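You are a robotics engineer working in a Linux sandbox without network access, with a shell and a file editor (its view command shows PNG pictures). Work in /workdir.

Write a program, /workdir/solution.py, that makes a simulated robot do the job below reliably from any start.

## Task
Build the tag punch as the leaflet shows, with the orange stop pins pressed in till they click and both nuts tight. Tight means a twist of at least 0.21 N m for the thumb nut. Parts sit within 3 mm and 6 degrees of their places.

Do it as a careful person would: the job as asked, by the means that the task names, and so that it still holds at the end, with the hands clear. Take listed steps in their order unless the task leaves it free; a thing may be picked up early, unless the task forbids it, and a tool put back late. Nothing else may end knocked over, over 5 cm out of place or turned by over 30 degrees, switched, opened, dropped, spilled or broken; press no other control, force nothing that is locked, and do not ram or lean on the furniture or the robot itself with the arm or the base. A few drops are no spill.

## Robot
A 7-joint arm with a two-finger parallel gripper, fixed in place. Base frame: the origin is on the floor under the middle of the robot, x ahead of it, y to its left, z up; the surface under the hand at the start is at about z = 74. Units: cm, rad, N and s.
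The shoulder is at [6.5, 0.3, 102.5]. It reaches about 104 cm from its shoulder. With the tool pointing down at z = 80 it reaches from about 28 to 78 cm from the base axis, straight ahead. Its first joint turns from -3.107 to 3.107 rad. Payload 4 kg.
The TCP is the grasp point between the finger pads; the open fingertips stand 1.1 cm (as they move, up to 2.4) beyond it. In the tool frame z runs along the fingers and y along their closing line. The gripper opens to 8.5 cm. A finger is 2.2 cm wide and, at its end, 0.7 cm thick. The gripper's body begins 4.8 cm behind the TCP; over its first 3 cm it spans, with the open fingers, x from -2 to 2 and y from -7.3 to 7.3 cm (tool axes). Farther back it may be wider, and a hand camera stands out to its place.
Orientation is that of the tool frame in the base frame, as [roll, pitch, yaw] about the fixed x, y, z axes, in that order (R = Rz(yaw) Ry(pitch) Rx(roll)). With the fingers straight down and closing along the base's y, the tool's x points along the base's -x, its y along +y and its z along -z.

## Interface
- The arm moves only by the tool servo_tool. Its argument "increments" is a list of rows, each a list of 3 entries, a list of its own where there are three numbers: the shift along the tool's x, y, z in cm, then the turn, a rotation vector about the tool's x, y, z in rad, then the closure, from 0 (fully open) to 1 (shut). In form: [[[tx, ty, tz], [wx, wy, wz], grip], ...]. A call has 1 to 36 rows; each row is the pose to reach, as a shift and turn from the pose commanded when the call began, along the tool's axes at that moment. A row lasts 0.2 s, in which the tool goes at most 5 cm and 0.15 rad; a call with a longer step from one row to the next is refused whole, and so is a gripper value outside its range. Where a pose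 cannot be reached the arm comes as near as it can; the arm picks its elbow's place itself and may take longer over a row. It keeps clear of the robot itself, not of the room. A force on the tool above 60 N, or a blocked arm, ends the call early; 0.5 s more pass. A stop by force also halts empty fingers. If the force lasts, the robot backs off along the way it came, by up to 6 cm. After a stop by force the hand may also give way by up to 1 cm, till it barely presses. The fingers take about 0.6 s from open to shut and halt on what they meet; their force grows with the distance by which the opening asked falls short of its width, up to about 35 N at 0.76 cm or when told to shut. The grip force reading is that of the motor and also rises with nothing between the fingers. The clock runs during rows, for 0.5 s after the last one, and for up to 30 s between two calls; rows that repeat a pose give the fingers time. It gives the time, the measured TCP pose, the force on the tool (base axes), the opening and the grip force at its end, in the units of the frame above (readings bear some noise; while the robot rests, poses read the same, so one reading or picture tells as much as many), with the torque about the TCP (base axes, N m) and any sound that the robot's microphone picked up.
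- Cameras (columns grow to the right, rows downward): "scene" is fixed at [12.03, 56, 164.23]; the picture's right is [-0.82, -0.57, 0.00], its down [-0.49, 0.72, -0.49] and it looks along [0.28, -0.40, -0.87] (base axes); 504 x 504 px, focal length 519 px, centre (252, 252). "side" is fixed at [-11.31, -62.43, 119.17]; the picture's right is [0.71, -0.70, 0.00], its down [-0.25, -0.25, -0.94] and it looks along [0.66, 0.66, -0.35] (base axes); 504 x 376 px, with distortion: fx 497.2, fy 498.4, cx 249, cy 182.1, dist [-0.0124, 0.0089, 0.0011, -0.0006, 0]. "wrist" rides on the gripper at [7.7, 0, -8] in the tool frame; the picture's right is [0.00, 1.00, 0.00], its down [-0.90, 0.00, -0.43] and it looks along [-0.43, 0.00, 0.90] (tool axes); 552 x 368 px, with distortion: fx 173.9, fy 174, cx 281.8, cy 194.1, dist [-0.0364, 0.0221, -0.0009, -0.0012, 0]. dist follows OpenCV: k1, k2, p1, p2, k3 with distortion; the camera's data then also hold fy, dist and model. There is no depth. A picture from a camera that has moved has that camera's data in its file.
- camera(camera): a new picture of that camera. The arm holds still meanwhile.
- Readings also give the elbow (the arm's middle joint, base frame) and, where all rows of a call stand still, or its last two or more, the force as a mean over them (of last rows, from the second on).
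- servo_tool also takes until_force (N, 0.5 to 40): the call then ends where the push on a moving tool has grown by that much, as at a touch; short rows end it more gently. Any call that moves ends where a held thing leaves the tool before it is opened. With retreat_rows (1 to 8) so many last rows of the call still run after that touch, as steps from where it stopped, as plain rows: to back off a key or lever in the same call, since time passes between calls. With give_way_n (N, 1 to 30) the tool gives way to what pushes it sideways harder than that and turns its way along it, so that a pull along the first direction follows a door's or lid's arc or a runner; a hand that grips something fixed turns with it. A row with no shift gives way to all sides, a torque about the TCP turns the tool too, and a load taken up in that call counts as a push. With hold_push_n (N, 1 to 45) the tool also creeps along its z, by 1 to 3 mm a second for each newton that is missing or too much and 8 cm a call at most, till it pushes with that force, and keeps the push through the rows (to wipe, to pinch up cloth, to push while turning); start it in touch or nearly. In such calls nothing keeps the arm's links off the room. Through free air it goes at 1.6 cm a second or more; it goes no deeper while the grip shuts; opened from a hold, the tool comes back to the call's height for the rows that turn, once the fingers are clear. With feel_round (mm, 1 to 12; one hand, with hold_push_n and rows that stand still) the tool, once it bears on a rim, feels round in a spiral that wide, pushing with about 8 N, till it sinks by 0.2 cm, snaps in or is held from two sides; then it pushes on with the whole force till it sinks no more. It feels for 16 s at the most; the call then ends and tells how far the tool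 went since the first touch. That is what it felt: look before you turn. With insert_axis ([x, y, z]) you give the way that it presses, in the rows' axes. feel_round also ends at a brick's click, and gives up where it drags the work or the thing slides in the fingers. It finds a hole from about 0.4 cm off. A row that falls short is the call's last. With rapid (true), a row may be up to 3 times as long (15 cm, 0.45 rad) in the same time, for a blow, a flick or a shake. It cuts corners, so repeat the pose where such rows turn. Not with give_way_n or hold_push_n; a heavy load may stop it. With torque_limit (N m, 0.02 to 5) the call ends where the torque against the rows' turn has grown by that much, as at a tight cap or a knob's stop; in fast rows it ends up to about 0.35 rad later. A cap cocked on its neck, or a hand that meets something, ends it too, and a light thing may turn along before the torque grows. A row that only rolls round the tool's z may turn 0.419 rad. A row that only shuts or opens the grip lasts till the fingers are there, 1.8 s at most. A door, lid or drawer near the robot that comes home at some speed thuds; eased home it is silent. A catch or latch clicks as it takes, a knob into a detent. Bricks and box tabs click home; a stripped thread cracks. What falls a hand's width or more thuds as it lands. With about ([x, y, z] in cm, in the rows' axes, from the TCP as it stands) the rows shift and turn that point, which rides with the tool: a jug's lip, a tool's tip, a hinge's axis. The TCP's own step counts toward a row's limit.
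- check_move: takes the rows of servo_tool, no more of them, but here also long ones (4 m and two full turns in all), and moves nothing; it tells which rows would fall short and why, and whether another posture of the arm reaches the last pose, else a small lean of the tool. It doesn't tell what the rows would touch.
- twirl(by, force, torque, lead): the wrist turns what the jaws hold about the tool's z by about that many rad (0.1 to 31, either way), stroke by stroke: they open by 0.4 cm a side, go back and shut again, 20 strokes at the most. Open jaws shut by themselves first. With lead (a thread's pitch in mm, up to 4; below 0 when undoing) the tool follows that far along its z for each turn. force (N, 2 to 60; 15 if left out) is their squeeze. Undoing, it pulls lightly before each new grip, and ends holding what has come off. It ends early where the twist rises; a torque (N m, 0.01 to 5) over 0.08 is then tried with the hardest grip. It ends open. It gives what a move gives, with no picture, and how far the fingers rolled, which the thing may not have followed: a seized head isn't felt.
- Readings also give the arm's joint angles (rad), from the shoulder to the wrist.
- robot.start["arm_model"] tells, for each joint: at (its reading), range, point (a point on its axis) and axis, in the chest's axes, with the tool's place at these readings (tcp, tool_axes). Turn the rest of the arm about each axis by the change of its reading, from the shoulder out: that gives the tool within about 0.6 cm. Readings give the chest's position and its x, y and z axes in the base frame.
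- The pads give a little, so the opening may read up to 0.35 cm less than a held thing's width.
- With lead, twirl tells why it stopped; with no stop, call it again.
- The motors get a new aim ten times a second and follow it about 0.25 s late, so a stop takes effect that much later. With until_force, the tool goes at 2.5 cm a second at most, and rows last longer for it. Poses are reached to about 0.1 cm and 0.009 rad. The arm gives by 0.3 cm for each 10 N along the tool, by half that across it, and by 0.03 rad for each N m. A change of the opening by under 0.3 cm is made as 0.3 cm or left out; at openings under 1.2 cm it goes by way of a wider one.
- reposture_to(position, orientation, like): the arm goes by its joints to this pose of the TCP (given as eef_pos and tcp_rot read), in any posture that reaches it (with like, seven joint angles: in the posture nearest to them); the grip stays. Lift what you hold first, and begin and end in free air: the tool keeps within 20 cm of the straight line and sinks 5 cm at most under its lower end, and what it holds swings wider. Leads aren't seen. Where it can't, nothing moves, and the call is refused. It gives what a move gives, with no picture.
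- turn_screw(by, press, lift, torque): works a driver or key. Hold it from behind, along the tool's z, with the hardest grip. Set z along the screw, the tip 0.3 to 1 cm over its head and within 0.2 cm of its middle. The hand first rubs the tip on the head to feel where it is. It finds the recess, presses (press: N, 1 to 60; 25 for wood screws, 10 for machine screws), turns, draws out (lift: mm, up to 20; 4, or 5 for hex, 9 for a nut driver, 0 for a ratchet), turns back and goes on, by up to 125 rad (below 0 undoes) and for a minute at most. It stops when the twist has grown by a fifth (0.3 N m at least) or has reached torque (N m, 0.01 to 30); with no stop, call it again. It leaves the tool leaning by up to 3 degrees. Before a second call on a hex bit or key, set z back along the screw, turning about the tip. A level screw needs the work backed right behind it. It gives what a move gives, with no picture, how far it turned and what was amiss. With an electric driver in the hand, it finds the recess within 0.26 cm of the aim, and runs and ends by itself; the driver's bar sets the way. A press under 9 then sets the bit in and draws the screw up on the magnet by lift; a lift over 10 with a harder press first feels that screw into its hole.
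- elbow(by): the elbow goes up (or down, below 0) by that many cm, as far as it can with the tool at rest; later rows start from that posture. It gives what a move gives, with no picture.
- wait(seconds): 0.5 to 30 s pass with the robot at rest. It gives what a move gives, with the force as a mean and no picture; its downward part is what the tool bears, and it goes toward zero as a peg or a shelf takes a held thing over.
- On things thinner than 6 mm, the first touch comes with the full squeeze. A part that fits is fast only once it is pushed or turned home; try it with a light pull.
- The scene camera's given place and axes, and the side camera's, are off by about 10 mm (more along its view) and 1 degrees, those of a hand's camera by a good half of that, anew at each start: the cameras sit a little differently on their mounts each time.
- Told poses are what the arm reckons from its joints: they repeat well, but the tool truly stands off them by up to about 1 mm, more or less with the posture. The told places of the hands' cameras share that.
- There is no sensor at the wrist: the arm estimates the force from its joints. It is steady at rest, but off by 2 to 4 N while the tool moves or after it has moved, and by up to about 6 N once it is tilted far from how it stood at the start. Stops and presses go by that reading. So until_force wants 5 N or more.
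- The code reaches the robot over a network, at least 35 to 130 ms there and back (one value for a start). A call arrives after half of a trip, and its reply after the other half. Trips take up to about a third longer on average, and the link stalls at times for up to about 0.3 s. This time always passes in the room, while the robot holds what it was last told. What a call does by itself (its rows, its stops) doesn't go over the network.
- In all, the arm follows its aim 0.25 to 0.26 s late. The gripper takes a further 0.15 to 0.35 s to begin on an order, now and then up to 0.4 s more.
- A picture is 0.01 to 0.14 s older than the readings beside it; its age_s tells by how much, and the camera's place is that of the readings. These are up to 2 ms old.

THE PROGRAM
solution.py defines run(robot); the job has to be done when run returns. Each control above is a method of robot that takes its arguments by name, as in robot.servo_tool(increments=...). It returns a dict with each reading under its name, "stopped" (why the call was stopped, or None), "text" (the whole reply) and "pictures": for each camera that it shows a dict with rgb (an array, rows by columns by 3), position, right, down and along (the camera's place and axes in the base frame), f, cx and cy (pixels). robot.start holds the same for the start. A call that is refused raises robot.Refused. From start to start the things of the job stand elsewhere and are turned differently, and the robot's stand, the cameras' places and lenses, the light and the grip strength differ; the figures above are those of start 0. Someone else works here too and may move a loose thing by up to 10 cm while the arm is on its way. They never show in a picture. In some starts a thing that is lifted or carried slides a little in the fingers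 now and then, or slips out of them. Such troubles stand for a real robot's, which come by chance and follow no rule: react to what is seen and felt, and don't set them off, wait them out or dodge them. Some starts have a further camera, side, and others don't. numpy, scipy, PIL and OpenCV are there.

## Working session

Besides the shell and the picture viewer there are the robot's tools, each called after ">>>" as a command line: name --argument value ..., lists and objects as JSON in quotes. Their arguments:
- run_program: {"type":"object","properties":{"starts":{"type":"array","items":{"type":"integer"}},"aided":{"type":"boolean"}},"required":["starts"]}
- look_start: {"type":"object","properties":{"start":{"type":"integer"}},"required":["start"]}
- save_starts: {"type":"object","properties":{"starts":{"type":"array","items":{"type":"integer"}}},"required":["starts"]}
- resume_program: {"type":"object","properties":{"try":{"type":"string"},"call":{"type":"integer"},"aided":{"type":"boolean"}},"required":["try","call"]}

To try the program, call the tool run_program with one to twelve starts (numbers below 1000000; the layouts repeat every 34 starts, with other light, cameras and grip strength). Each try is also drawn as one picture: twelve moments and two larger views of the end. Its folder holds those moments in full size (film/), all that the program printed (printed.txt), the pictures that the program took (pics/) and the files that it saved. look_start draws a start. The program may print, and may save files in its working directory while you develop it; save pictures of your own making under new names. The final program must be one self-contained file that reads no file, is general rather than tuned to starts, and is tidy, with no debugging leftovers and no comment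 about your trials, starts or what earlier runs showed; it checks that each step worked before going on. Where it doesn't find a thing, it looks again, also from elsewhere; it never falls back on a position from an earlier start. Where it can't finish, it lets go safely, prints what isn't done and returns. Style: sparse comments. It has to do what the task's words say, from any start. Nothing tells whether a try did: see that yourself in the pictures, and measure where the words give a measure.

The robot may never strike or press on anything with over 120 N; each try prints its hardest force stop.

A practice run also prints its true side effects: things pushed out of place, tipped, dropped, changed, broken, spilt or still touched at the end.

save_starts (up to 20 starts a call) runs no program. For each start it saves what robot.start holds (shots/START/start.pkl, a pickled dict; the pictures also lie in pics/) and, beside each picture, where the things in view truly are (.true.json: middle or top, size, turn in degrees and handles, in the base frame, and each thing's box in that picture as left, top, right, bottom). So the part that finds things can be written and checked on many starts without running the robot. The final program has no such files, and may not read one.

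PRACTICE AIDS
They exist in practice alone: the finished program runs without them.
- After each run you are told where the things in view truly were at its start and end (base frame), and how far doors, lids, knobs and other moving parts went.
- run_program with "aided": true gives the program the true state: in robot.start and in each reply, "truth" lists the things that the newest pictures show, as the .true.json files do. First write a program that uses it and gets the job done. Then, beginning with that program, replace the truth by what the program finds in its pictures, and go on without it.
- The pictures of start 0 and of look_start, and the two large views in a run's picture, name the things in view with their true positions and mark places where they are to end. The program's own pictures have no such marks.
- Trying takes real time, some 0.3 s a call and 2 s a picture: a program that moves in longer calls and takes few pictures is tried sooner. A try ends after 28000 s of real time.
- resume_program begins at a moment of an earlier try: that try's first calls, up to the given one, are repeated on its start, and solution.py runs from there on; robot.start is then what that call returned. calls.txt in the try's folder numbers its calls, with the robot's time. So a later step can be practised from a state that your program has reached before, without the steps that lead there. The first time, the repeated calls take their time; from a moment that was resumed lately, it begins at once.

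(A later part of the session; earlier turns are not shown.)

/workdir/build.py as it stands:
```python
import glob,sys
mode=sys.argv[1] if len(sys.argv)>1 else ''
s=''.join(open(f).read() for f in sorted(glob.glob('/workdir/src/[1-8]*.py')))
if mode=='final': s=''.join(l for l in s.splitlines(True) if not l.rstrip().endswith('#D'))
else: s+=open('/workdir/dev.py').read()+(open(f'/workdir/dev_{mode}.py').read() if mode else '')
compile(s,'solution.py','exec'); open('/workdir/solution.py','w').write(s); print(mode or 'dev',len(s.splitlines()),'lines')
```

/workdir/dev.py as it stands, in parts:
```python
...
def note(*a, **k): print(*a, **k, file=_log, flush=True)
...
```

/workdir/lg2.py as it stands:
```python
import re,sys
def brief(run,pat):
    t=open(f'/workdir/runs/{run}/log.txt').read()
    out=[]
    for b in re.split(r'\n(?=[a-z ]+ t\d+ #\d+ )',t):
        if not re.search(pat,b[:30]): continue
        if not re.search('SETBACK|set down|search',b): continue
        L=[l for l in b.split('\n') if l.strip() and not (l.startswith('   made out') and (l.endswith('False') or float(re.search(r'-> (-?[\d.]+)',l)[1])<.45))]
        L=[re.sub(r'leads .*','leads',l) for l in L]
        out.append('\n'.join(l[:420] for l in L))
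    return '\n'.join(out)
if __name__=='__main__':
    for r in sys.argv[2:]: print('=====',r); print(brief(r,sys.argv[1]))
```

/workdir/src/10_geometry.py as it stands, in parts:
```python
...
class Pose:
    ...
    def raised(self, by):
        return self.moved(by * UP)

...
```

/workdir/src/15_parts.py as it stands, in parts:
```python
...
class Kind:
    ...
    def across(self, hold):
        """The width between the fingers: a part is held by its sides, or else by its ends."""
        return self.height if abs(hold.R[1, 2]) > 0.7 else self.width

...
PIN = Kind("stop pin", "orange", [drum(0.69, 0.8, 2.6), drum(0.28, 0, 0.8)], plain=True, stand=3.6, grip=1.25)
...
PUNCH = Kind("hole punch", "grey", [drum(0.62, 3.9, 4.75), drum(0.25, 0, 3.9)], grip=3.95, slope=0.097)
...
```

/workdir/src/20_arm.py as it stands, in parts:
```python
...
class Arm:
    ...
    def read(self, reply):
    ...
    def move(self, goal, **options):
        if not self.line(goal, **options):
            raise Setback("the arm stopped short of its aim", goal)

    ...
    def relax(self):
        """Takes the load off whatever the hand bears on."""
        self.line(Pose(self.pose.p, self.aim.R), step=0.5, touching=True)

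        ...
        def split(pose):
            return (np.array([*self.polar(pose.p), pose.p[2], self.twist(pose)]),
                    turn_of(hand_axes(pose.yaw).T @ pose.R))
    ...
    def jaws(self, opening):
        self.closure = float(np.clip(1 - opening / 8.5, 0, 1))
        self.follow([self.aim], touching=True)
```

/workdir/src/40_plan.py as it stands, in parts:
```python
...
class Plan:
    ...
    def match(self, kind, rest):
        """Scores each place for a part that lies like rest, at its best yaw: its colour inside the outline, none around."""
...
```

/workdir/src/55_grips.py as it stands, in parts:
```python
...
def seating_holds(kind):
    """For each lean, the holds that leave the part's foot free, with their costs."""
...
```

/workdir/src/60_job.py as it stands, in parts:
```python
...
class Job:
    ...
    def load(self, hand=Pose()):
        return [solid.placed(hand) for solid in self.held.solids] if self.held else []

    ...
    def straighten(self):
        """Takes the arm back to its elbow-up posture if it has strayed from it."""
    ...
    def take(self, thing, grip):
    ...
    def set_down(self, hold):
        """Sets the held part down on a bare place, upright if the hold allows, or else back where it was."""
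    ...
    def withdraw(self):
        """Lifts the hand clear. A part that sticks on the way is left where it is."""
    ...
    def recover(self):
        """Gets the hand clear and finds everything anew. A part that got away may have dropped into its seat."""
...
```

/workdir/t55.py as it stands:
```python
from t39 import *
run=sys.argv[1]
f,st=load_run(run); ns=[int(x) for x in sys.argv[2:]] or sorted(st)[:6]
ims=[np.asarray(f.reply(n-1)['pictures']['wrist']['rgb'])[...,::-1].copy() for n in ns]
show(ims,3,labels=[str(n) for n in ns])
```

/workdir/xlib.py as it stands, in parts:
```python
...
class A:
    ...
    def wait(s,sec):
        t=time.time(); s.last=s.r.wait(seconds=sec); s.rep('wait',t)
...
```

```bash
cd /workdir && python3 lg2.py 'hole punch' 036_start92 036_start97 | cut -c1-420 | head -80; grep -B2 -A1 "arm stopped on" runs/036_start92/log.txt | cut -c1-700
```

```text
===== 036_start92
hole punch t1012 #661 at [68.1 29.8 74. ] lean 0.0/0.0 along 0.0 gap 0.70 twist 0.1 [0.92 [-0.08  0.02 -0.  ]] [0.94 [0.   0.01 0.  ]] [0.90 [ 0.01 -0.02  0.  ]] open 1.28 held [0.02 0.   0.03]
  spin 1.57 twist -0.1 hold[0.91 [-0.03  0.03  0.  ] [ 0.01   0.003 -0.   ] | 0.91 [-0.03  0.03 -0.  ] 0.00] base[0.87 [ 0.01 -0.02] 0.000] INJECT fail 
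  AGAIN   spin 1.57 twist -0.1 hold[0.84 [-0.   -0.02  0.  ] [ 0.007  0.006 -0.   ] | 0.78 [-0.02 -0.03 -0.02] 0.00] base[0.80 [0.01 0.01] 0.001] INJECT fail 
  SETBACK #681 the hole punch did not go in ['stops so far: 1']
hole punch t1107 #724 leads
  search at [39.8 60.5 74.6] #725
   made out 0.69 [39.4 60.4 74.6] -> 0.50 [39.5  60.55 74.64] [0.78 0.62 0.1 ] True
  search at [37.5 51.7 75.2] #733
  search at [14.7 43.2 74.6] #741
   made out 0.72 [14.7 43.  74.6] -> 0.58 [14.95 43.21 74.62] [ 0.  -1.   0.1] True
at [36.1 57.9 74.2] lean 0.1/1.4 along 0.5 gap 0.70 twist -0.4 [0.52 [-0.01  0.03 -0.  ]] [0.50 [ 0.   -0.01 -0.  ]] [0.48 [-0.01 -0.   -0.  ]] open 1.28 held [-0.    0.    0.05]
  set down at [18.1 56.7 74. ] tilt 0.0 twist -1.5 hold[0.93 [ 0.02 -0.06  0.  ] [-0.006 -0.012  0.   ] | 0.93 [ 0.05 -0.06 -0.06] -0.01] down 0.09 F[-1. -3.  6.]
at [18.1 56.7 74. ] lean 0.0/0.0 along 0.0 gap 0.70 twist 0.1 [0.22 [0.46 0.09 0.  ]] 
  SETBACK #773 the hole punch is not where it was seen ['stops so far: 1']
hole punch t1255 #806 leads
  search at [18.1 56.7 78.3] #807
   made out 0.70 [21.8 58.8 74.6] -> 0.48 [21.98 58.78 74.63] [0.88 0.46 0.1 ] True
  search at [22.  58.9 74.6] #815
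  search at [14.8 43.3 74.6] #823
   made out 0.73 [14.7 43.  74.6] -> 0.57 [14.91 43.15 74.63] [-0.01 -1.    0.1 ] True
at [18.2 56.8 74.2] lean 0.3/1.4 along 0.2 gap 0.70 twist -0.9 [0.45 [0.01 0.03 0.  ]] [0.45 [0.01 0.   0.  ]] [0.48 [ 0.04 -0.02  0.  ]] open 1.28 held [-0.01  0.    0.05]
  set down at [18.1 53.5 74. ] tilt 0.0 twist -1.5 hold[0.91 [-0.    0.04  0.  ] [ 0.015 -0.025  0.   ] | 0.91 [ 0.08  0.04 -0.12] -0.02] down 0.13 F[ 1. -2.  5.]
at [18.1 53.5 74. ] lean 0.0/0.0 along 0.0 gap 0.70 twist 0.1 [0.40 [ 0.31 -0.13  0.  ]] 
  SETBACK #854 the hole punch is not where it was seen ['stops so far: 1']
hole punch t1401 #886 leads
  search at [ 7.7 88.9 78.3] #887
  search at [18.1 53.5 78.3] #895
   made out 0.68 [21.9 54.9 74.6] -> 0.59 [21.94 55.13 74.63] [0.91 0.4  0.1 ] True
   made out 0.54 [14.9 43.9 74.6] -> 0.58 [14.76 43.15 74.61] [-0.08 -0.99  0.1 ] True
   made out 0.54 [14.9 43.9 74.6] -> 0.58 [14.76 43.15 74.61] [-0.08 -0.99  0.1 ] True
unwind [1.89, 0.984, 1.023, 1.421, -0.86, 1.218, -1.323]
at [18.  53.4 74.2] lean 0.3/1.3 along -0.1 gap 0.35 twist -1.0 [0.54 [0.   0.02 0.  ]] [0.52 [ 0.03 -0.05  0.  ]] [0.50 [ 0.03 -0.04 -0.  ]] open 1.28 held [-0.02  0.    0.03]
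  set down at [14.9 53.5 74. ] tilt 0.0 twist -1.5 hold[0.98 [-0.06 -0.09  0.  ] [-0.016 -0.003  0.   ] | 0.98 [ 0.02 -0.09 -0.14] 0.00] down 0.17 F[-1. -3.  6.]
at [14.9 53.5 74. ] lean 0.0/0.0 along 0.0 gap 0.70 twist 0.1 [0.27 [-0.23 -0.2   0.  ]] 
  SETBACK #929 the hole punch is not where it was seen ['stops so far: 1']
hole punch t1546 #961 leads
  search at [14.9 53.5 78.3] #962
   made out 0.64 [10.7 53.5 74.6] -> 0.58 [10.73 53.57 74.62] [-0.99  0.04  0.1 ] True
   made out 0.54 [14.8 43.9 74.6] -> 0.55 [14.79 43.17 74.64] [-0.05 -0.99  0.1 ] True
   made out 0.54 [14.8 43.9 74.6] -> 0.55 [14.79 43.17 74.64] [-0.05 -0.99  0.1 ] True
at [15.  47.5 74.2] lean 0.2/-1.3 along -0.4 gap 0.70 twist 0.2 [0.53 [-0.09 -0.01  0.  ]] [0.54 [-0.03 -0.03  0.  ]] [0.55 [-0.   -0.01  0.  ]] open 1.28 held [-0.05  0.    0.1 ]
  set down at [24.1 34.2 74.2] tilt 1.5 twist -2.1 down 0.05 F[ 0. -4.  6.]
   made out 0.63 [21.6 37.3 74.6] -> 0.51 [21.74 37.4  74.62] [-0.61  0.79  0.1 ] True
unwind [0.59, 0.721, -0.834, 1.894, 0.707, 0.85, 1.587]
at [24.4 34.  74.2] lean 0.4/1.1 along 0.3 gap 0.70 twist 1.0 [0.50 [-0.13  0.08  0.01]] [0.48 [-0.02  0.   -0.  ]] [0.49 [-0.01 -0.01 -0.  ]] open 1.28 held [0.04 0.   0.06]
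  set down at [18.1 50.3 74. ] tilt 0.0 twist -1.5 hold[0.93 [-0.01 -0.01  0.  ] [-0.003 -0.013 -0.   ] | 0.97 [ 0.06  0.01 -0.21] -0.01] down 0.09 F[ 0. -4.  8.]
at [18.1 50.3 74. ] lean 0.0/0.0 along 0.0 gap 0.70 twist 0.1 [0.94 [ 0.02 -0.05 -0.  ]] [0.91 [-0.02  0.01 -0.  ]] [0.85 [-0.   -0.01 -0.  ]] open 1.28 held [-0.04  0.    0.02]
  spin 1.57 twist -0.1 hold[0.93 [0.04 0.07 0.  ] [ 0.02   0.007 -0.   ] | 0.93 [-0.02  0.07 -0.11] 0.00] base[0.85 [ 0.04 -0.02] 0.000] (0.5 0.7 -2.8 F1)->4.98 F[-2.  0.  1.] (-0.0 0.7 -3.0 F4)->4.14 F[-2.  0.  3.] seen[1.00 0.83 [-0.    0.01 -0.15]] 
hole punch t1703 #1047 at [15.  53.4 74.2] lean 1.0/-0.5 along 0.4 gap 0.70 twist -1.5 [0.56 [-0.  0.  0.]] [0.54 [-0. -0.  0.]] [0.54 [-0.02  0.03  0.  ]] open 1.28 held [-0.07  0.    0.05]
  set down at [18.1 50.3 74. ] tilt 0.0 twist 0.0 hold[0.84 [0.12 0.04 0.  ] [ 0.012  0.025 -0.   ] | 0.84 [-0.04  0.05 -0.12] 0.01] down 0.09 F[-0. -5.  6.]
at [18.1 50.3 74. ] lean 0.0/0.0 along 0.0 gap 0.70 twist 0.0 [0.93 [ 0.03 -0.06 -0.  ]] [0.91 [ 0.   -0.01 -0.  ]] [0.86 [-0.01 -0.01 -0.  ]] open 1.28 held [-0.03  0.    0.1 ]
  spin 2.36 twist 0.7 hold[0.89 [0.01 0.05 0.  ] [ 0.011 -0.001  0.   ] | 0.89 [ 0.    0.05 -0.02] -0.00] base[0.87 [-0.02 -0.  ] 0.001] (0.1 -0.1 -3.1 F1)->4.82 F[-0. -1.  2.] (0.3 0.2 -2.6 F3)->4.12 F[ 0. -1.  3.] seen[1.00 0.85 [-0.   -0.   -0.13]] 
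===== 036_start97
hole punch t918 #586 at [ 51.7 -12.7  74. ] lean 0.0/0.0 along 0.0 gap 0.70 twist 0.0 [0.81 [-0.02  0.01 -0.  ]] [0.85 [ 0.  0. -0.]] [0.79 [-0.   -0.01 -0.  ]] open 1.27 held [-0.    0.   -0.03]
  spin 1.57 twist -0.0 hold[0.84 [-0.02 -0.02  0.  ] [-0.006  0.017 -0.   ] | 0.86 [-0.05 -0.01 -0.06] 0.01] base[0.84 [0.01 0.01] 0.001] INJECT fail 
  AGAIN   spin 1.57 twist -0.0 hold[0.57 [-0.    0.04 -0.  ] [0.003 0.005 0.   ] | 0.59 [-0.03  0.04 -0.05] 0.00] base[0.72 [-0.   -0.02] 0.001] INJECT fail 
  SETBACK #606 the hole punch did not go in []
hole punch t1053 #674 base [0.82, 0.82] [46.878  3.387 73.993] -1.528
leaflet 0.83 [64.   5.5 74.7] -1.4
base[0.80 [0. 0.] -0.001] mount [0.099 0.087 0.906] [ 0.     0.003 -0.009]
leaflet 0.86 [63.9  5.5 74.8] -1.4
   pin block 0.95/0.69;   washer stand 0.73/0.42 0.31/0.41;   head plate 0.97/0.74 0.49/0.67;   hole punch 0.36/0.43 0.33/0.40;   washer 0.95/0.88 0.89/0.85 0.46/0.37;   thumb nut 1.00/0.91 0.99/0.90 0.30/0.28;clutter 687
leads
  search at [47.4  8.7 77.8] #706
  search at [47.1  2.7 74.6] #714
  search at [45.7 -1.7 76.8] #722
  search at [40.3 22.2 74.6] #730
   made out 0.70 [40.4 22.3 74.6] -> 0.48 [40.4  22.37 74.62] [0.71 0.69 0.1 ] True
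at [37.3 19.4 74.2] lean 0.4/1.1 along 0.3 gap 0.70 twist 0.2 [0.45 [0.02 0.02 0.  ]] [0.48 [-0.01  0.   -0.  ]] [0.47 [-0.   -0.02 -0.  ]] open 1.27 held [0.   0.   0.01]
  set down at [34.1 38.6 74. ] tilt 0.0 twist 1.9 hold[0.82 [ 0.05 -0.11  0.  ] [-0.025 -0.008  0.   ] | 0.82 [ 0.05 -0.11 -0.01] -0.01] down 0.04 F[ 2. -2.  1.]
at [34.1 38.6 74. ] lean 0.0/0.0 along 0.0 gap 0.70 twist 0.1 [0.21 [-0.22  0.02  0.  ]] 
  SETBACK #763 the hole punch is not where it was seen []
hole punch t1262 #794 leads
  search at [34.1 38.6 78.3] #795
   made out 0.55 [31.1 41.7 74.6] -> 0.50 [31.28 41.87 74.63] [-0.64  0.77  0.1 ] True
unwind [1.45, 0.789, 0.81, 1.669, -0.672, 0.977, -1.96]
at [34.  38.6 74.2] lean 0.4/1.1 along 0.3 gap 0.70 twist 1.2 [0.49 [ 0.01  0.   -0.  ]] [0.44 [ 0.03  0.02 -0.  ]] [0.37 [ 0.05  0.05 -0.  ]] open 1.27 held [-0.03  0.    0.03]
  set down at [37.3 38.6 74. ] tilt 0.0 twist 1.9 hold[0.80 [ 0.02  0.01 -0.  ] [ 0.    -0.003 -0.   ] | 0.80 [ 0.02  0.01 -0.03] -0.00] down 0.05 F[2. 0. 2.]
at [37.3 38.6 74. ] lean 0.0/0.0 along 0.0 gap 0.70 twist 0.1 [0.19 [ 0.21 -0.42  0.  ]] 
leaflet 0.89 [50.8 58.8 74.6] -0.83
{#90 stops so far: 1 stopped in row 4: the arm was blocked (arm near the robot's body); the commanded pose is now the measured one} 
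  SETBACK #90 the arm stopped on its way ['stops so far: 1', "stopped in row 4: the arm was blocked (arm near the robot's body); the commanded pose is now the measured one"]
```

```bash
cd /workdir && grep -n -E "^(hole punch|punch plate|rubber|stripper|recover)|SETBACK|heard" runs/036_start96/log.txt | cut -c1-330 | head -36; grep -o "hole punch [0-9./ ]*;" runs/036_start96/log.txt | head -9; python3 - <<'E'
import pickle
st=pickle.load(open('/workdir/runs/036_start96/states.pkl','rb'))
last=None
for n in sorted(st):
    p=[tuple(t[1][0].round(0)) for t in st[n]['loose'] if t[0]=='hole punch']
    if p!=last and n<1000: print(n,[tuple(map(float,q)) for q in p]); last=p
E
```

```text
2:recover t0 #0 unwind [-0.279, 0.307, -0.934, 1.511, 0.246, 1.447, 2.48]
18:  spin 1.57 twist -1.5 hold[0.74 [-0.04  0.   -0.  ] [ 0.002  0.007 -0.   ] | 0.74 [-0.02  0.    0.03] 0.01] base[0.94 [ 0.02 -0.02] -0.001] base[0.99 [-0.06  0.03] -0.000] <-0.00 0.05 -0.18 F[-1.  0.  2.]><-0.00 0.04 -0.32 F[-2. -0.  6.]><-0.00 0.03 -0.36 F[-2.  1.  8.]><-0.02 0.03 -0.39 F[-3.  0. 12.]><0.01 0.03 -0.47 F[-4.
20:  spin 1.83 twist -1.3 hold[0.84 [-0.03 -0.   -0.  ] [ 0.001  0.012 -0.   ] | 0.84 [-0.03  0.    0.  ] 0.02] base[0.92 [ 0.02 -0.07] 0.001] base[0.94 [0.01 0.04] -0.001] <0.05 0.03 -0.17 F[ 1. -1.  3.]><0.04 0.02 -0.27 F[ 0. -1.  5.]><0.03 0.00 -0.32 F[ 0. -1. 10.]><0.03 -0.01 -0.42 F[ 0. -2. 13.]>{#162 heard: snap} <0.04 0.0
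24:  SETBACK #185 the die plate did not go in []
26:recover t276 #185 
41:stripper plate t465 #306 at [61.4 14.7 75.2] lean 0.0/0.0 along 0.0 gap 0.70 twist 0.4 [1.00 [ 0.01  0.03 -0.  ]] [0.96 [-0.04 -0.01 -0.  ]] along[0.97 0.97 -0.0] [0.96 [-0.02  0.   -0.01]] open 4.02 held [-0.03  0.    0.03]
44:  SETBACK #325 the stripper plate did not go in []
46:recover t494 #325 INJECT nowhere 
54:stripper plate t565 #368 at [61.4 14.7 75.2] lean 0.0/0.0 along 0.0 gap 0.70 twist 0.4 [1.00 [-0.08 -0.05 -0.  ]] [0.99 [ 0.02 -0.01 -0.  ]] along[0.95 0.95 -0.0] [0.98 [-0.   -0.01 -0.02]] open 4.02 held [-0.03  0.    0.04]
55:  spin 3.14 twist -0.0 {#379 heard: thud stopped in row 14: the held thing left the tool; the commanded pose is now the measured one} 
56:  SETBACK #380 the stripper plate slipped out of the fingers ['mean force: [-1.05, 1.51, 0.9]']
58:recover t596 #380 base [0.84, 0.83] [39.221 32.622 73.959] -2.398
64:stripper plate t648 #411 leads 0.80[47.3 27.7 74.4] 0.38[45.8 32.2 84.4]
71:rubber spring t722 #444 at [20.4 36.7 74. ] lean 0.0/0.0 along 0.0 gap 0.70 twist 0.1 [0.81 [-0.02  0.04  0.  ]] [0.76 [ 0.01 -0.    0.  ]] [0.80 [0.01 0.   0.  ]] open 2.54 held [ 0.01  0.   -0.01]
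73:rubber spring t756 #468 at [35.2 64.8 74. ] lean 0.0/0.0 along 0.0 gap 0.70 twist -0.1 [0.78 [0.13 0.05 0.  ]] [0.81 [-0.    0.01  0.  ]] [0.81 [-0.    0.01  0.  ]] open 2.54 held [0.03 0.   0.01]
74:  spin 4.45 twist 1.3 {#479 heard: thud stopped in row 8: the held thing left the tool; the commanded pose is now the measured one} 
75:  SETBACK #480 the rubber spring slipped out of the fingers ['mean force: [-0.68, -0.57, 0.39]']
77:recover t776 #480 base [0.76, 0.76] [39.189 32.644 73.991] -2.4
83:rubber spring t827 #511 leads 0.85[30.2 56.4 75.7] 0.47[45.4 38.4 77.7] 0.22[43.7 56.6 75.2] 0.20[45.2 54.9 77.2] 0.22[46.4 52.9 79.2] 0.19[43.7 39.4 79.7]
92:  SETBACK #539 the rubber spring did not go in []
94:recover t887 #539 
102:rubber spring t948 #581 at [23.3 42.3 74. ] lean 0.0/0.0 along 0.0 gap 0.70 twist 0.1 [0.74 [0.02 0.03 0.  ]] [0.80 [ 0.   -0.01  0.  ]] [0.79 [-0.01 -0.    0.01]] open 2.54 held [-0.02  0.    0.08]
104:punch plate t991 #605 at [12.  57.1 75.2] lean 0.0/0.0 along 0.0 gap 0.70 twist -0.8 [0.84 [-0.01 -0.03  0.  ]] [0.81 [ 0.04 -0.03  0.  ]] along[0.88 0.88 0.0] [0.82 [0.01 0.   0.01]] open 4.02 held [0.02 0.   0.05]
106:hole punch t1023 #629 at [48.9 48.3 74. ] lean 0.0/0.0 along 0.0 gap 0.70 twist -0.1 [0.96 [ 0.01 -0.06 -0.  ]] [0.94 [ 0.  0. -0.]] [0.82 [-0.03 -0.    0.  ]] open 1.29 held [-0.04  0.    0.03]
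108:hole punch t1053 #653 at [58.1 39.1 74. ] lean 0.0/0.0 along 0.0 gap 0.70 twist -0.1 [0.98 [ 0.    0.02 -0.  ]] [0.91 [-0.02 -0.04  0.  ]] [0.80 [-0.03 -0.02  0.  ]] open 1.29 held [-0.02  0.   -0.02]
109:  spin 4.45 twist 1.3 {#664 heard: thud stopped in row 9: the held thing left the tool; the commanded pose is now the measured one} 
110:  SETBACK #665 the hole punch slipped out of the fingers ['mean force: [-1.0, -0.53, 1.01]']
112:recover t1069 #665 base [0.83, 0.8] [39.205 32.641 73.97 ] -2.401
118:hole punch t1121 #696 leads 0.56[52.9 38.7 74.6] 0.52[43.1 35.6 75.8] 0.48[44.4 37.3 74.6] 0.47[42.2 32.9 76.8] 0.52[36.1 29.4 75.2] 0.53[84.7 38.8 79. ]
175:  SETBACK #918 the hole punch did not go in ["stopped in row 2: the force on the tool changed by as much as was asked; the commanded pose now lies on the row's line, as far along as the tool got"]
177:recover t1497 #918 
185:hole punch t1564 #961 leads 0.57[37.4 28.7 75.8] 0.74[25.6 46.1 74.6] 0.52[37.4 28.  74.6] 0.40[35.6 31.2 82.4] 0.49[24.2 15.9 74.6] 0.47[23.1 17.1 75.2]
200:  SETBACK #983 the hole punch is not where it was seen []
202:recover t1616 #983 {#985 out of reach, approached as far as the arm can: row 2 (row 2: joint 6 at its end (1 is at the shoulder); short by 1.8 cm and 0.0 rad)} base [0.75, 0.75] [39.229 32.599 73.985] -2.403
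208:hole punch t1663 #1013 leads 0.82[25.7 46.  74.6] 0.43[24.9 46.1 79. ] 0.66[45.  35.9 77.8] 0.53[45. 61. 79.] 0.45[43.9 37.3 75.8] 0.51[19.8 20.8 75.2]
259:  SETBACK #1134 the hole punch did not go in ["stopped in row 2: the force on the tool changed by as much as was asked; the commanded pose now lies on the row's line, as far along as the tool got"]
hole punch 0.93/0.93 0.90/0.83 0.87/0.88 0.41/0.52;
hole punch 0.97/0.93 0.91/0.89 0.88/0.82 0.29/0.61;
hole punch 0.90/0.89 0.88/0.80 0.85/0.84 0.43/0.53;
hole punch 0.92/0.89 0.89/0.89 0.47/0.52 0.43/0.51;
hole punch 0.85/0.90 0.87/0.79 0.33/0.59 0.29/0.51;
hole punch 0.94/0.88 0.90/0.82 0.55/0.46 0.42/0.49;
hole punch 0.49/0.52 0.37/0.54 0.31/0.54;
hole punch 0.35/0.48 0.29/0.54 0.29/0.52;
hole punch 0.48/0.46 0.40/0.46 0.35/0.51;
6 []
36 [(48.0, 28.0, 74.0), (49.0, 48.0, 74.0), (58.0, 39.0, 74.0)]
229 [(48.0, 28.0, 74.0), (58.0, 39.0, 74.0), (49.0, 48.0, 74.0)]
371 [(48.0, 28.0, 74.0), (49.0, 48.0, 74.0), (58.0, 39.0, 74.0)]
414 [(58.0, 39.0, 74.0), (49.0, 48.0, 74.0)]
641 [(58.0, 39.0, 74.0)]
669 []
707 [(57.0, 39.0, 74.0)]
788 []
799 [(24.0, 38.0, 74.0)]
808 []
821 [(23.0, 45.0, 74.0)]
830 []
934 [(23.0, 42.0, 74.0)]
964 []
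981 [(23.0, 42.0, 74.0), (23.0, 42.0, 75.0)]
```

View /workdir/runs/036_start96/film.png

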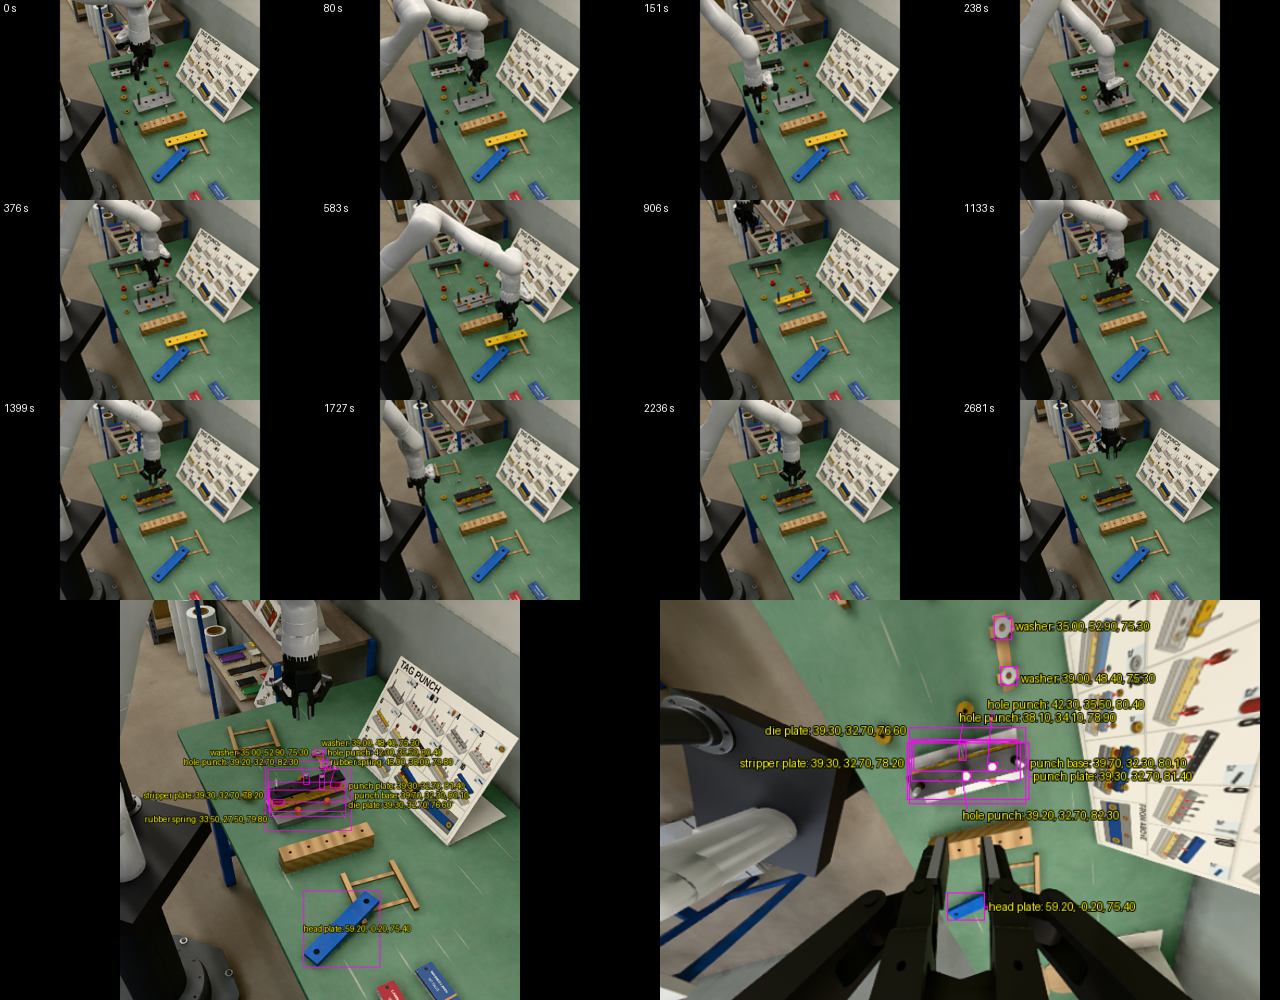

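```bash
cd /workdir && sed -n 64,70p runs/036_start96/log.txt | cut -c1-500; python3 - <<'E'
import pickle,os
st=pickle.load(open('/workdir/runs/036_start96/states.pkl','rb'))
n=[x for x in sorted(st) if 411<x<446]; print(n)
os.system('python3 t55.py 036_start96 '+' '.join(map(str,[n[1],n[4],n[6],n[7],n[8],n[-1]])))
E
```

```text
stripper plate t648 #411 leads 0.80[47.3 27.7 74.4] 0.38[45.8 32.2 84.4]

  search at [47.6 27.9 74.3] #412
   made out 0.95 [47.2 27.5 74.4] -> 0.94 [47.52 27.93 74.38] [-0.    0.01  1.  ] True
   made out 0.00 [39.2 32.7 76.6] -> 0.32 [39.2  32.65 76.61] [ 0.01 -0.01  1.  ] False
at [47.5 27.9 74. ] lean 0.0/0.0 along 4.5 gap 0.35 twist 0.1 [0.97 [-0.09 -0.05 -0.13]] [0.96 [0.04 0.01 0.09]] along[0.93 0.93 0.0] [0.94 [0.   0.01 0.01]] open 4.02 held [-0.05  0.    0.02]
  spin 3.14 twist -0.0 along[0.94 0.94 0.0] hold[0.93 [0.03 0.   0.  ] [ 0.004 -0.01  -0.003] | 0.93 [0.03 0.   0.01] -0.01] base[0.91 [-0.02  0.05] 0.000] (0.2 0.6 -3.7 F-3)->10.15 F[-0.  2. -4.] (0.2 0.4 -2.8 F-3)->3.80 F[-0. -0. -4.] seen[0.92 0.83 [ 0.02 -0.03 -0.01]] 
[414, 416, 418, 420, 423, 425, 428, 432, 444]
```

View /workdir/v/o.png

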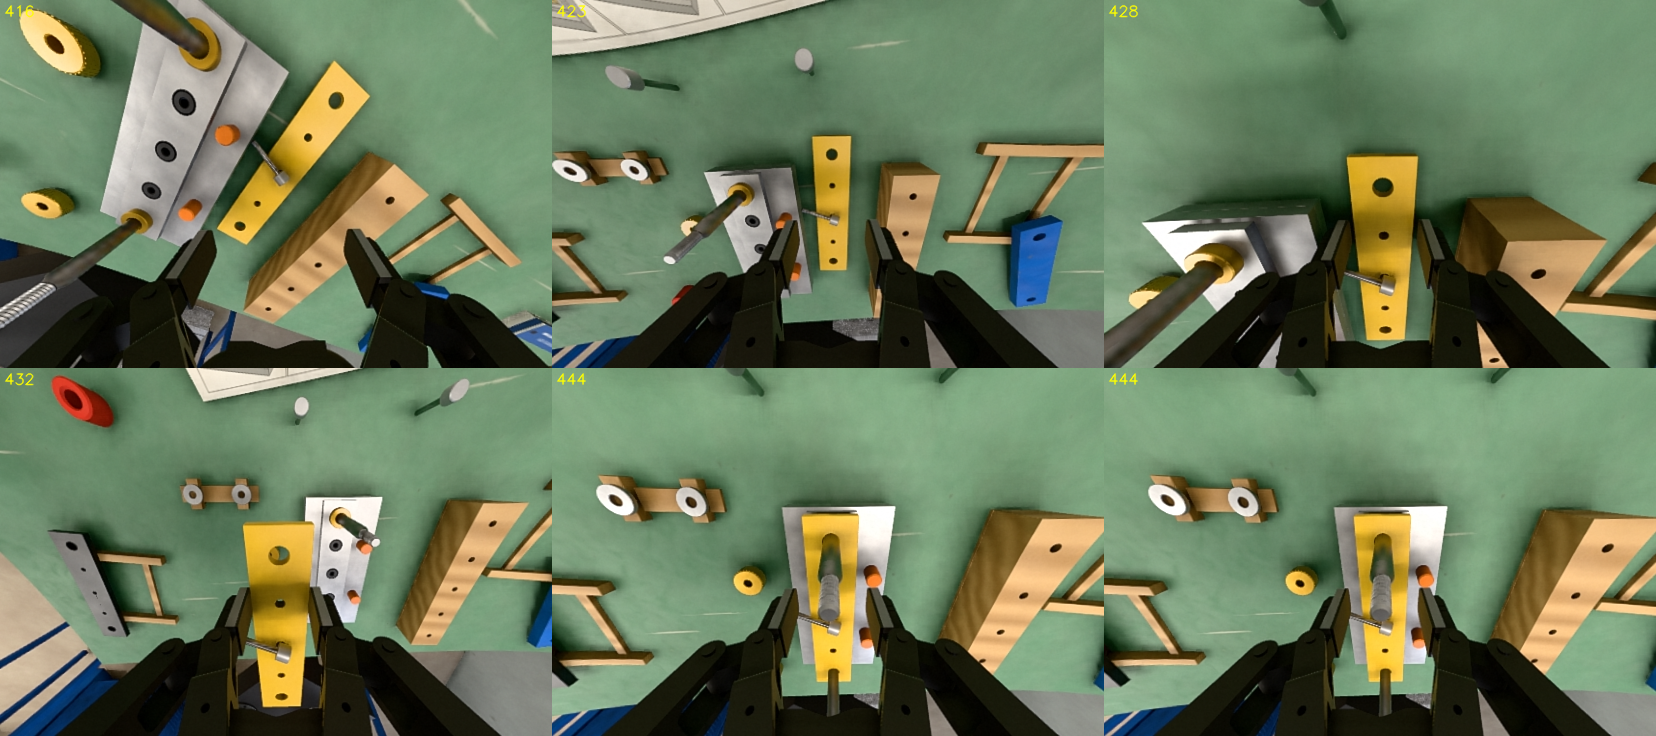

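```bash
cd /workdir && cat > t75.py <<'E'
import re,glob,sys
for f in sorted(glob.glob('runs/02[5-9]_*/log.txt')+glob.glob('runs/0[3-9][0-9]_*/log.txt')):
    if f[5:8]<(sys.argv[1] if len(sys.argv)>1 else '0'): continue
    L=open(f).read().split('\n'); kind=None; lean=None
    for i,l in enumerate(L):
        m=re.match(r'([a-z ]+) t\d+ #',l)
        if m and m[1]!='recover': kind=m[1]
        m=re.search(r'lean (\S+)/(\S+) along (\S+)',l)
        if m: lean=m[2],m[3]
        m=re.search(r'set down at \[(.*?)\] tilt 0.0 twist (\S+) .*?hold\[(\S+) \[(.*?)\] \[(.*?)\] \| (\S+) \[.*?\] (\S+)\] (SLID)?.*down (\S+) F\[(.*?)\]',l)
        if m and kind in('hole punch','stop pin'):
            p=[float(x) for x in m[1].split()]
            res='?'
            for k in L[i+1:i+40]:
                a=re.search(r'at \[(.*?)\] lean (\S+)/.*?twist \S+ \[(\S+)',k)
                if a:
                    q=[float(x) for x in a[1].split()]
                    near=abs(q[0]-p[0])+abs(q[1]-p[1])<.6
                    res='stood' if near and float(a[3])>.6 and q[2]<74.1 and ' open ' in k else 'FELL' if near or q[2]>74.1 else '?'
                    break
                if 'search' in k: res='FELL'; break
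            print(f[5:-8].replace('start',''),kind[5:],'lean',*lean,'tw',m[2],'sup',m[3],'rot',' '.join(m[5].split()[:2]),'alt',m[6],m[7],m[8] or '','down',m[9],'F',' '.join(m[10].split()),res)
E
python3 t75.py | column -t | cut -c1-150
```

```text
bash: column: command not found
```

```bash
cd /workdir && python3 t75.py | cut -c1-150
```

```text
026_34 pin lean 1.1 -0.2 tw 0.7 sup 0.69 rot 0.004 0.002 alt 0.73 0.01  down 0.18 F -1. 3. 8. FELL
026_35 pin lean -0.8 0.1 tw -0.7 sup 0.81 rot -0.004 0.01 alt 0.97 -0.09  down 0.13 F -1. 1. 8. stood
026_43 pin lean 1.1 -0.2 tw -0.7 sup 0.90 rot -0.002 -0. alt 0.93 0.01  down 0.12 F -1. 1. 6. stood
026_43 punch lean 1.3 0.4 tw -1.4 sup 0.86 rot 0.004 -0.01 alt 0.93 -0.00  down 0.04 F 1. 1. 5. FELL
026_43 punch lean -0.1 -0.2 tw -0.0 sup 0.87 rot 0.001 0.002 alt 0.87 0.00  down 0.08 F -0. -0. 5. FELL
026_47 punch lean 1.4 0.5 tw -0.7 sup 0.82 rot 0.002 -0.001 alt 0.93 0.02  down 0.06 F -1. -4. 4. stood
026_47 punch lean 1.1 0.3 tw -0.7 sup 0.80 rot -0.014 -0.008 alt 0.95 -0.01  down -0.07 F -2. -2. 5. stood
031_62 punch lean 1.3 0.2 tw -1.4 sup 0.79 rot -0.001 -0.011 alt 0.95 -0.00  down 0.16 F -2. 2. 8. stood
031_64 pin lean 1.1 -0.0 tw -0.7 sup 0.58 rot -0.01 -0.012 alt 0.69 -0.02  down 0.23 F -0. -2. 2. stood
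031_65 pin lean 1.1 -0.2 tw -0.7 sup 0.62 rot 0.004 0.028 alt 0.78 0.01  down 0.10 F 2. -2. 7. stood
031_65 pin lean 1.1 0.2 tw -1.4 sup 0.90 rot -0.002 -0.009 alt 0.88 -0.00  down -0.01 F 3. -1. 8. stood
031_65 punch lean 1.1 0.3 tw 0.7 sup 0.79 rot -0.005 -0.013 alt 0.95 -0.01  down 0.15 F -1. 1. 5. FELL
031_65 punch lean -0.6 0.4 tw -1.4 sup 0.66 rot -0.014 0.018 alt 0.82 0.11  down -0.02 F 1. -2. 5. stood
031_70 pin lean 1.1 0.1 tw 0.7 sup 0.90 rot -0.009 0.003 alt 0.94 0.00  down -0.25 F 0. 0. 8. FELL
031_70 pin lean 1.1 0.2 tw 1.4 sup 0.63 rot 0.014 0.023 alt 0.83 0.07  down 0.06 F -2. 1. 9. stood
031_70 punch lean 1.1 0.3 tw 0.7 sup 0.82 rot 0.003 -0.01 alt 0.85 -0.01  down -0.14 F -1. -1. 8. stood
031_71 pin lean 1.1 0.2 tw -0.7 sup 0.66 rot -0.024 0.022 alt 0.76 -0.00  down 0.08 F -2. -4. 7. stood
031_71 punch lean 1.3 0.4 tw 0.7 sup 0.81 rot -0.006 -0.009 alt 0.95 -0.00  down 0.05 F -0. -1. 4. FELL
031_71 punch lean 1.4 0.5 tw 0.7 sup 0.93 rot 0.001 -0.02 alt 0.95 -0.01  down -0.02 F 0. -2. 4. stood
031_72 pin lean 1.1 0.2 tw 0.7 sup 0.62 rot -0.004 0.019 alt 0.75 0.07  down 0.09 F -2. -1. 5. stood
031_73 pin lean 0.0 0.0 tw 0.7 sup 0.95 rot -0.001 0.002 alt 0.95 0.00  down 0.02 F 1. 2. 4. FELL
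031_73 pin lean 1.1 0.2 tw -1.5 sup 0.62 rot 0.007 0.025 alt 0.96 0.06 SLID down 0.02 F -2. 1. 8. FELL
031_73 punch lean 1.1 0.3 tw 0.7 sup 0.82 rot 0.013 -0.012 alt 0.93 -0.01  down -0.13 F -0. -0. 5. FELL
031_73 punch lean 1.1 0.3 tw 0.7 sup 0.76 rot -0.008 -0.008 alt 0.93 -0.00  down 0.05 F -1. -3. 7. stood
032_75 pin lean 0.0 0.0 tw 0.0 sup 0.77 rot -0.006 -0.01 alt 0.81 -0.03  down 0.01 F -1. -1. 5. FELL
032_75 pin lean 1.1 0.2 tw 1.5 sup 0.93 rot -0.003 -0.018 alt 0.93 -0.02  down -0.15 F -1. -2. 5. stood
032_75 pin lean 0.0 0.0 tw -0.0 sup 0.53 rot 0.005 0.034 alt 0.76 0.08 SLID down 0.05 F -1. -0. 6. FELL
032_75 pin lean 1.1 0.2 tw 1.1 sup 0.96 rot 0.001 -0.014 alt 0.93 -0.02  down 0.07 F -1. -2. 5. stood
034_50 punch lean 0.0 0.0 tw -0.0 sup 0.64 rot -0.013 -0.009 alt 0.80 0.07  down -0.03 F 2. -2. 5. ?
034_88 punch lean 0.0 0.0 tw 0.0 sup 0.62 rot 0.002 0.004 alt 0.86 0.16 SLID down -0.11 F -3. -1. 4. FELL
034_88 punch lean 1.1 0.3 tw -1.5 sup 0.85 rot -0.003 -0.014 alt 0.90 -0.01  down 0.16 F -2. 0. 6. FELL
034_88 punch lean 1.1 0.3 tw 1.5 sup 0.90 rot -0.01 -0.01 alt 0.93 -0.01  down -0.13 F -2. -0. 5. FELL
034_88 punch lean -0.5 0.4 tw 1.1 sup 0.64 rot 0.004 0.027 alt 0.77 0.01  down -0.11 F -4. -1. 5. stood
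034_90 pin lean 1.1 0.2 tw 1.9 sup 0.86 rot -0.006 -0.003 alt 0.93 0.07  down -0.03 F -5. 0. 8. stood
034_90 pin lean 1.1 0.2 tw 1.9 sup 0.86 rot -0.004 -0.005 alt 1.00 0.06  down -0.04 F -5. 0. 9. stood
036_92 pin lean 0.0 0.0 tw -0.0 sup 0.75 rot -0.001 0.01 alt 0.79 0.01  down 0.10 F -1. -4. 8. stood
036_92 punch lean 0.0 0.0 tw 0.0 sup 0.98 rot 0.005 -0.003 alt 0.98 -0.00  down -0.03 F -1. -4. 7. FELL
036_92 punch lean 1.4 0.5 tw -1.5 sup 0.93 rot -0.006 -0.012 alt 0.93 -0.01  down 0.09 F -1. -3. 6. FELL
036_92 punch lean 1.4 0.2 tw -1.5 sup 0.91 rot 0.015 -0.025 alt 0.91 -0.02  down 0.13 F 1. -2. 5. FELL
036_92 punch lean 1.3 -0.1 tw -1.5 sup 0.98 rot -0.016 -0.003 alt 0.98 0.00  down 0.17 F -1. -3. 6. FELL
036_92 punch lean 1.1 0.3 tw -1.5 sup 0.93 rot -0.003 -0.013 alt 0.97 -0.01  down 0.09 F 0. -4. 8. stood
036_92 punch lean -0.5 0.4 tw 0.0 sup 0.84 rot 0.012 0.025 alt 0.84 0.01  down 0.09 F -0. -5. 6. stood
036_95 pin lean 0.0 0.0 tw -0.0 sup 0.79 rot -0.002 0.004 alt 0.79 0.00  down 0.03 F -0. -1. 5. stood
036_96 punch lean 1.1 0.3 tw 1.9 sup 0.90 rot -0.016 -0.014 alt 0.95 -0.01  down -0.06 F -2. -1. 5. stood
036_96 punch lean 0.0 0.0 tw 0.0 sup 0.93 rot 0.001 0.012 alt 0.93 0.01  down -0.05 F 1. -1. 6. FELL
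036_96 punch lean 1.1 0.3 tw 1.1 sup 0.80 rot -0.002 -0.016 alt 0.95 -0.01  down 0.06 F -2. -2. 8. stood
036_96 punch lean 0.0 0.0 tw -0.0 sup 0.91 rot 0.003 0.036 alt 0.93 0.03  down 0.13 F -1. 0. 8. stood
036_96 punch lean 0.0 0.0 tw -0.0 sup 0.95 rot -0.012 0.018 alt 0.91 0.03  down -0.03 F -1. -0. 8. stood
036_96 punch lean 0.0 0.0 tw 0.0 sup 0.93 rot 0.014 0.043 alt 1.00 0.05  down -0.10 F -1. -1. 7. stood
036_96 punch lean 0.0 0.0 tw -0.0 sup 0.89 rot -0.006 -0.011 alt 0.91 -0.01  down -0.05 F -1. 2. 6. stood
036_96 punch lean 0.0 0.0 tw 0.0 sup 0.96 rot 0.013 0.031 alt 0.98 0.03  down -0.02 F -1. -1. 7. stood
036_96 punch lean 0.0 0.0 tw 0.0 sup 0.82 rot 0.011 0.034 alt 0.93 0.03  down 0.14 F -1. -1. 7. stood
036_97 pin lean 0.0 0.0 tw 0.0 sup 0.73 rot 0.002 0.017 alt 0.73 0.02  down 0.11 F 1. -1. 4. FELL
036_97 punch lean 0.0 0.0 tw 0.0 sup 0.91 rot -0.003 -0.002 alt 0.91 -0.00  down -0.02 F 0. -1. 4. ?
036_97 punch lean 1.1 0.3 tw 1.9 sup 0.82 rot -0.025 -0.008 alt 0.82 -0.01  down 0.04 F 2. -2. 1. FELL
036_97 punch lean 1.1 0.3 tw 1.9 sup 0.80 rot 0. -0.003 alt 0.80 -0.00  down 0.05 F 2. 0. 2. FELL
036_97 punch lean 1.1 0.2 tw 1.9 sup 0.88 rot 0.004 -0.01 alt 0.85 -0.01  down -0.12 F 0. -3. 5. stood
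```

```bash
cd /workdir && cat > dev_stand.py <<'E'

_variant = ['A']
def _release(self):
    arm, v, w = self.arm, _variant[0], self.held.kind.across(self.held.pose)
    if v in 'AB': arm.relax()
    if v in 'BD':
        arm.jaws(w + 0.2); arm.read(self.robot.wait(seconds=1)); note('op', arm.opening, end=' ')
    arm.jaws(w + 0.8)
    if v in 'CD': arm.relax()
    self.held = None
    arm.move(arm.aim.raised(2.5), step=0.8)
Job.release = _release
def _run(robot):
    job = Job(robot); job.recover(); b = job.bench; out = {}
    n = int(abs(np.sum(robot.start["pictures"]["scene"]["position"])) * 10)
    for thing in [t for t in b.loose if t.kind in (PUNCH, PIN)]:
        kind, last = thing.kind, None
        for k in range(7):
            try:
                job.straighten()
                grip = job.planner.grip(thing, seating_holds(kind), lambda hold: 1)
                if not grip: break
                note('\n' + kind.name, end=' ')
                try: job.take(thing, grip)
                except Setback as e:
                    if last and 'not where' in str(e): out.setdefault(kind.name[-3:] + last, []).append(0); note('RESULT', last, 'FELL')
                    raise
                if last: out.setdefault(kind.name[-3:] + last, []).append(1); note('RESULT', last, 'stood')
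                n += 1; last = _variant[0] = VARIANTS[n % len(VARIANTS)]
                job.set_down(grip.hold); thing = b.loose[-1]
            except Setback as e:
                note('SETBACK', e); job.withdraw(); break
    print({k: '%d/%d' % (sum(v), len(v)) for k, v in sorted(out.items())})
VARIANTS = 'ABCD'
E
python3 build.py stand
```

```text
stand 2006 lines
```

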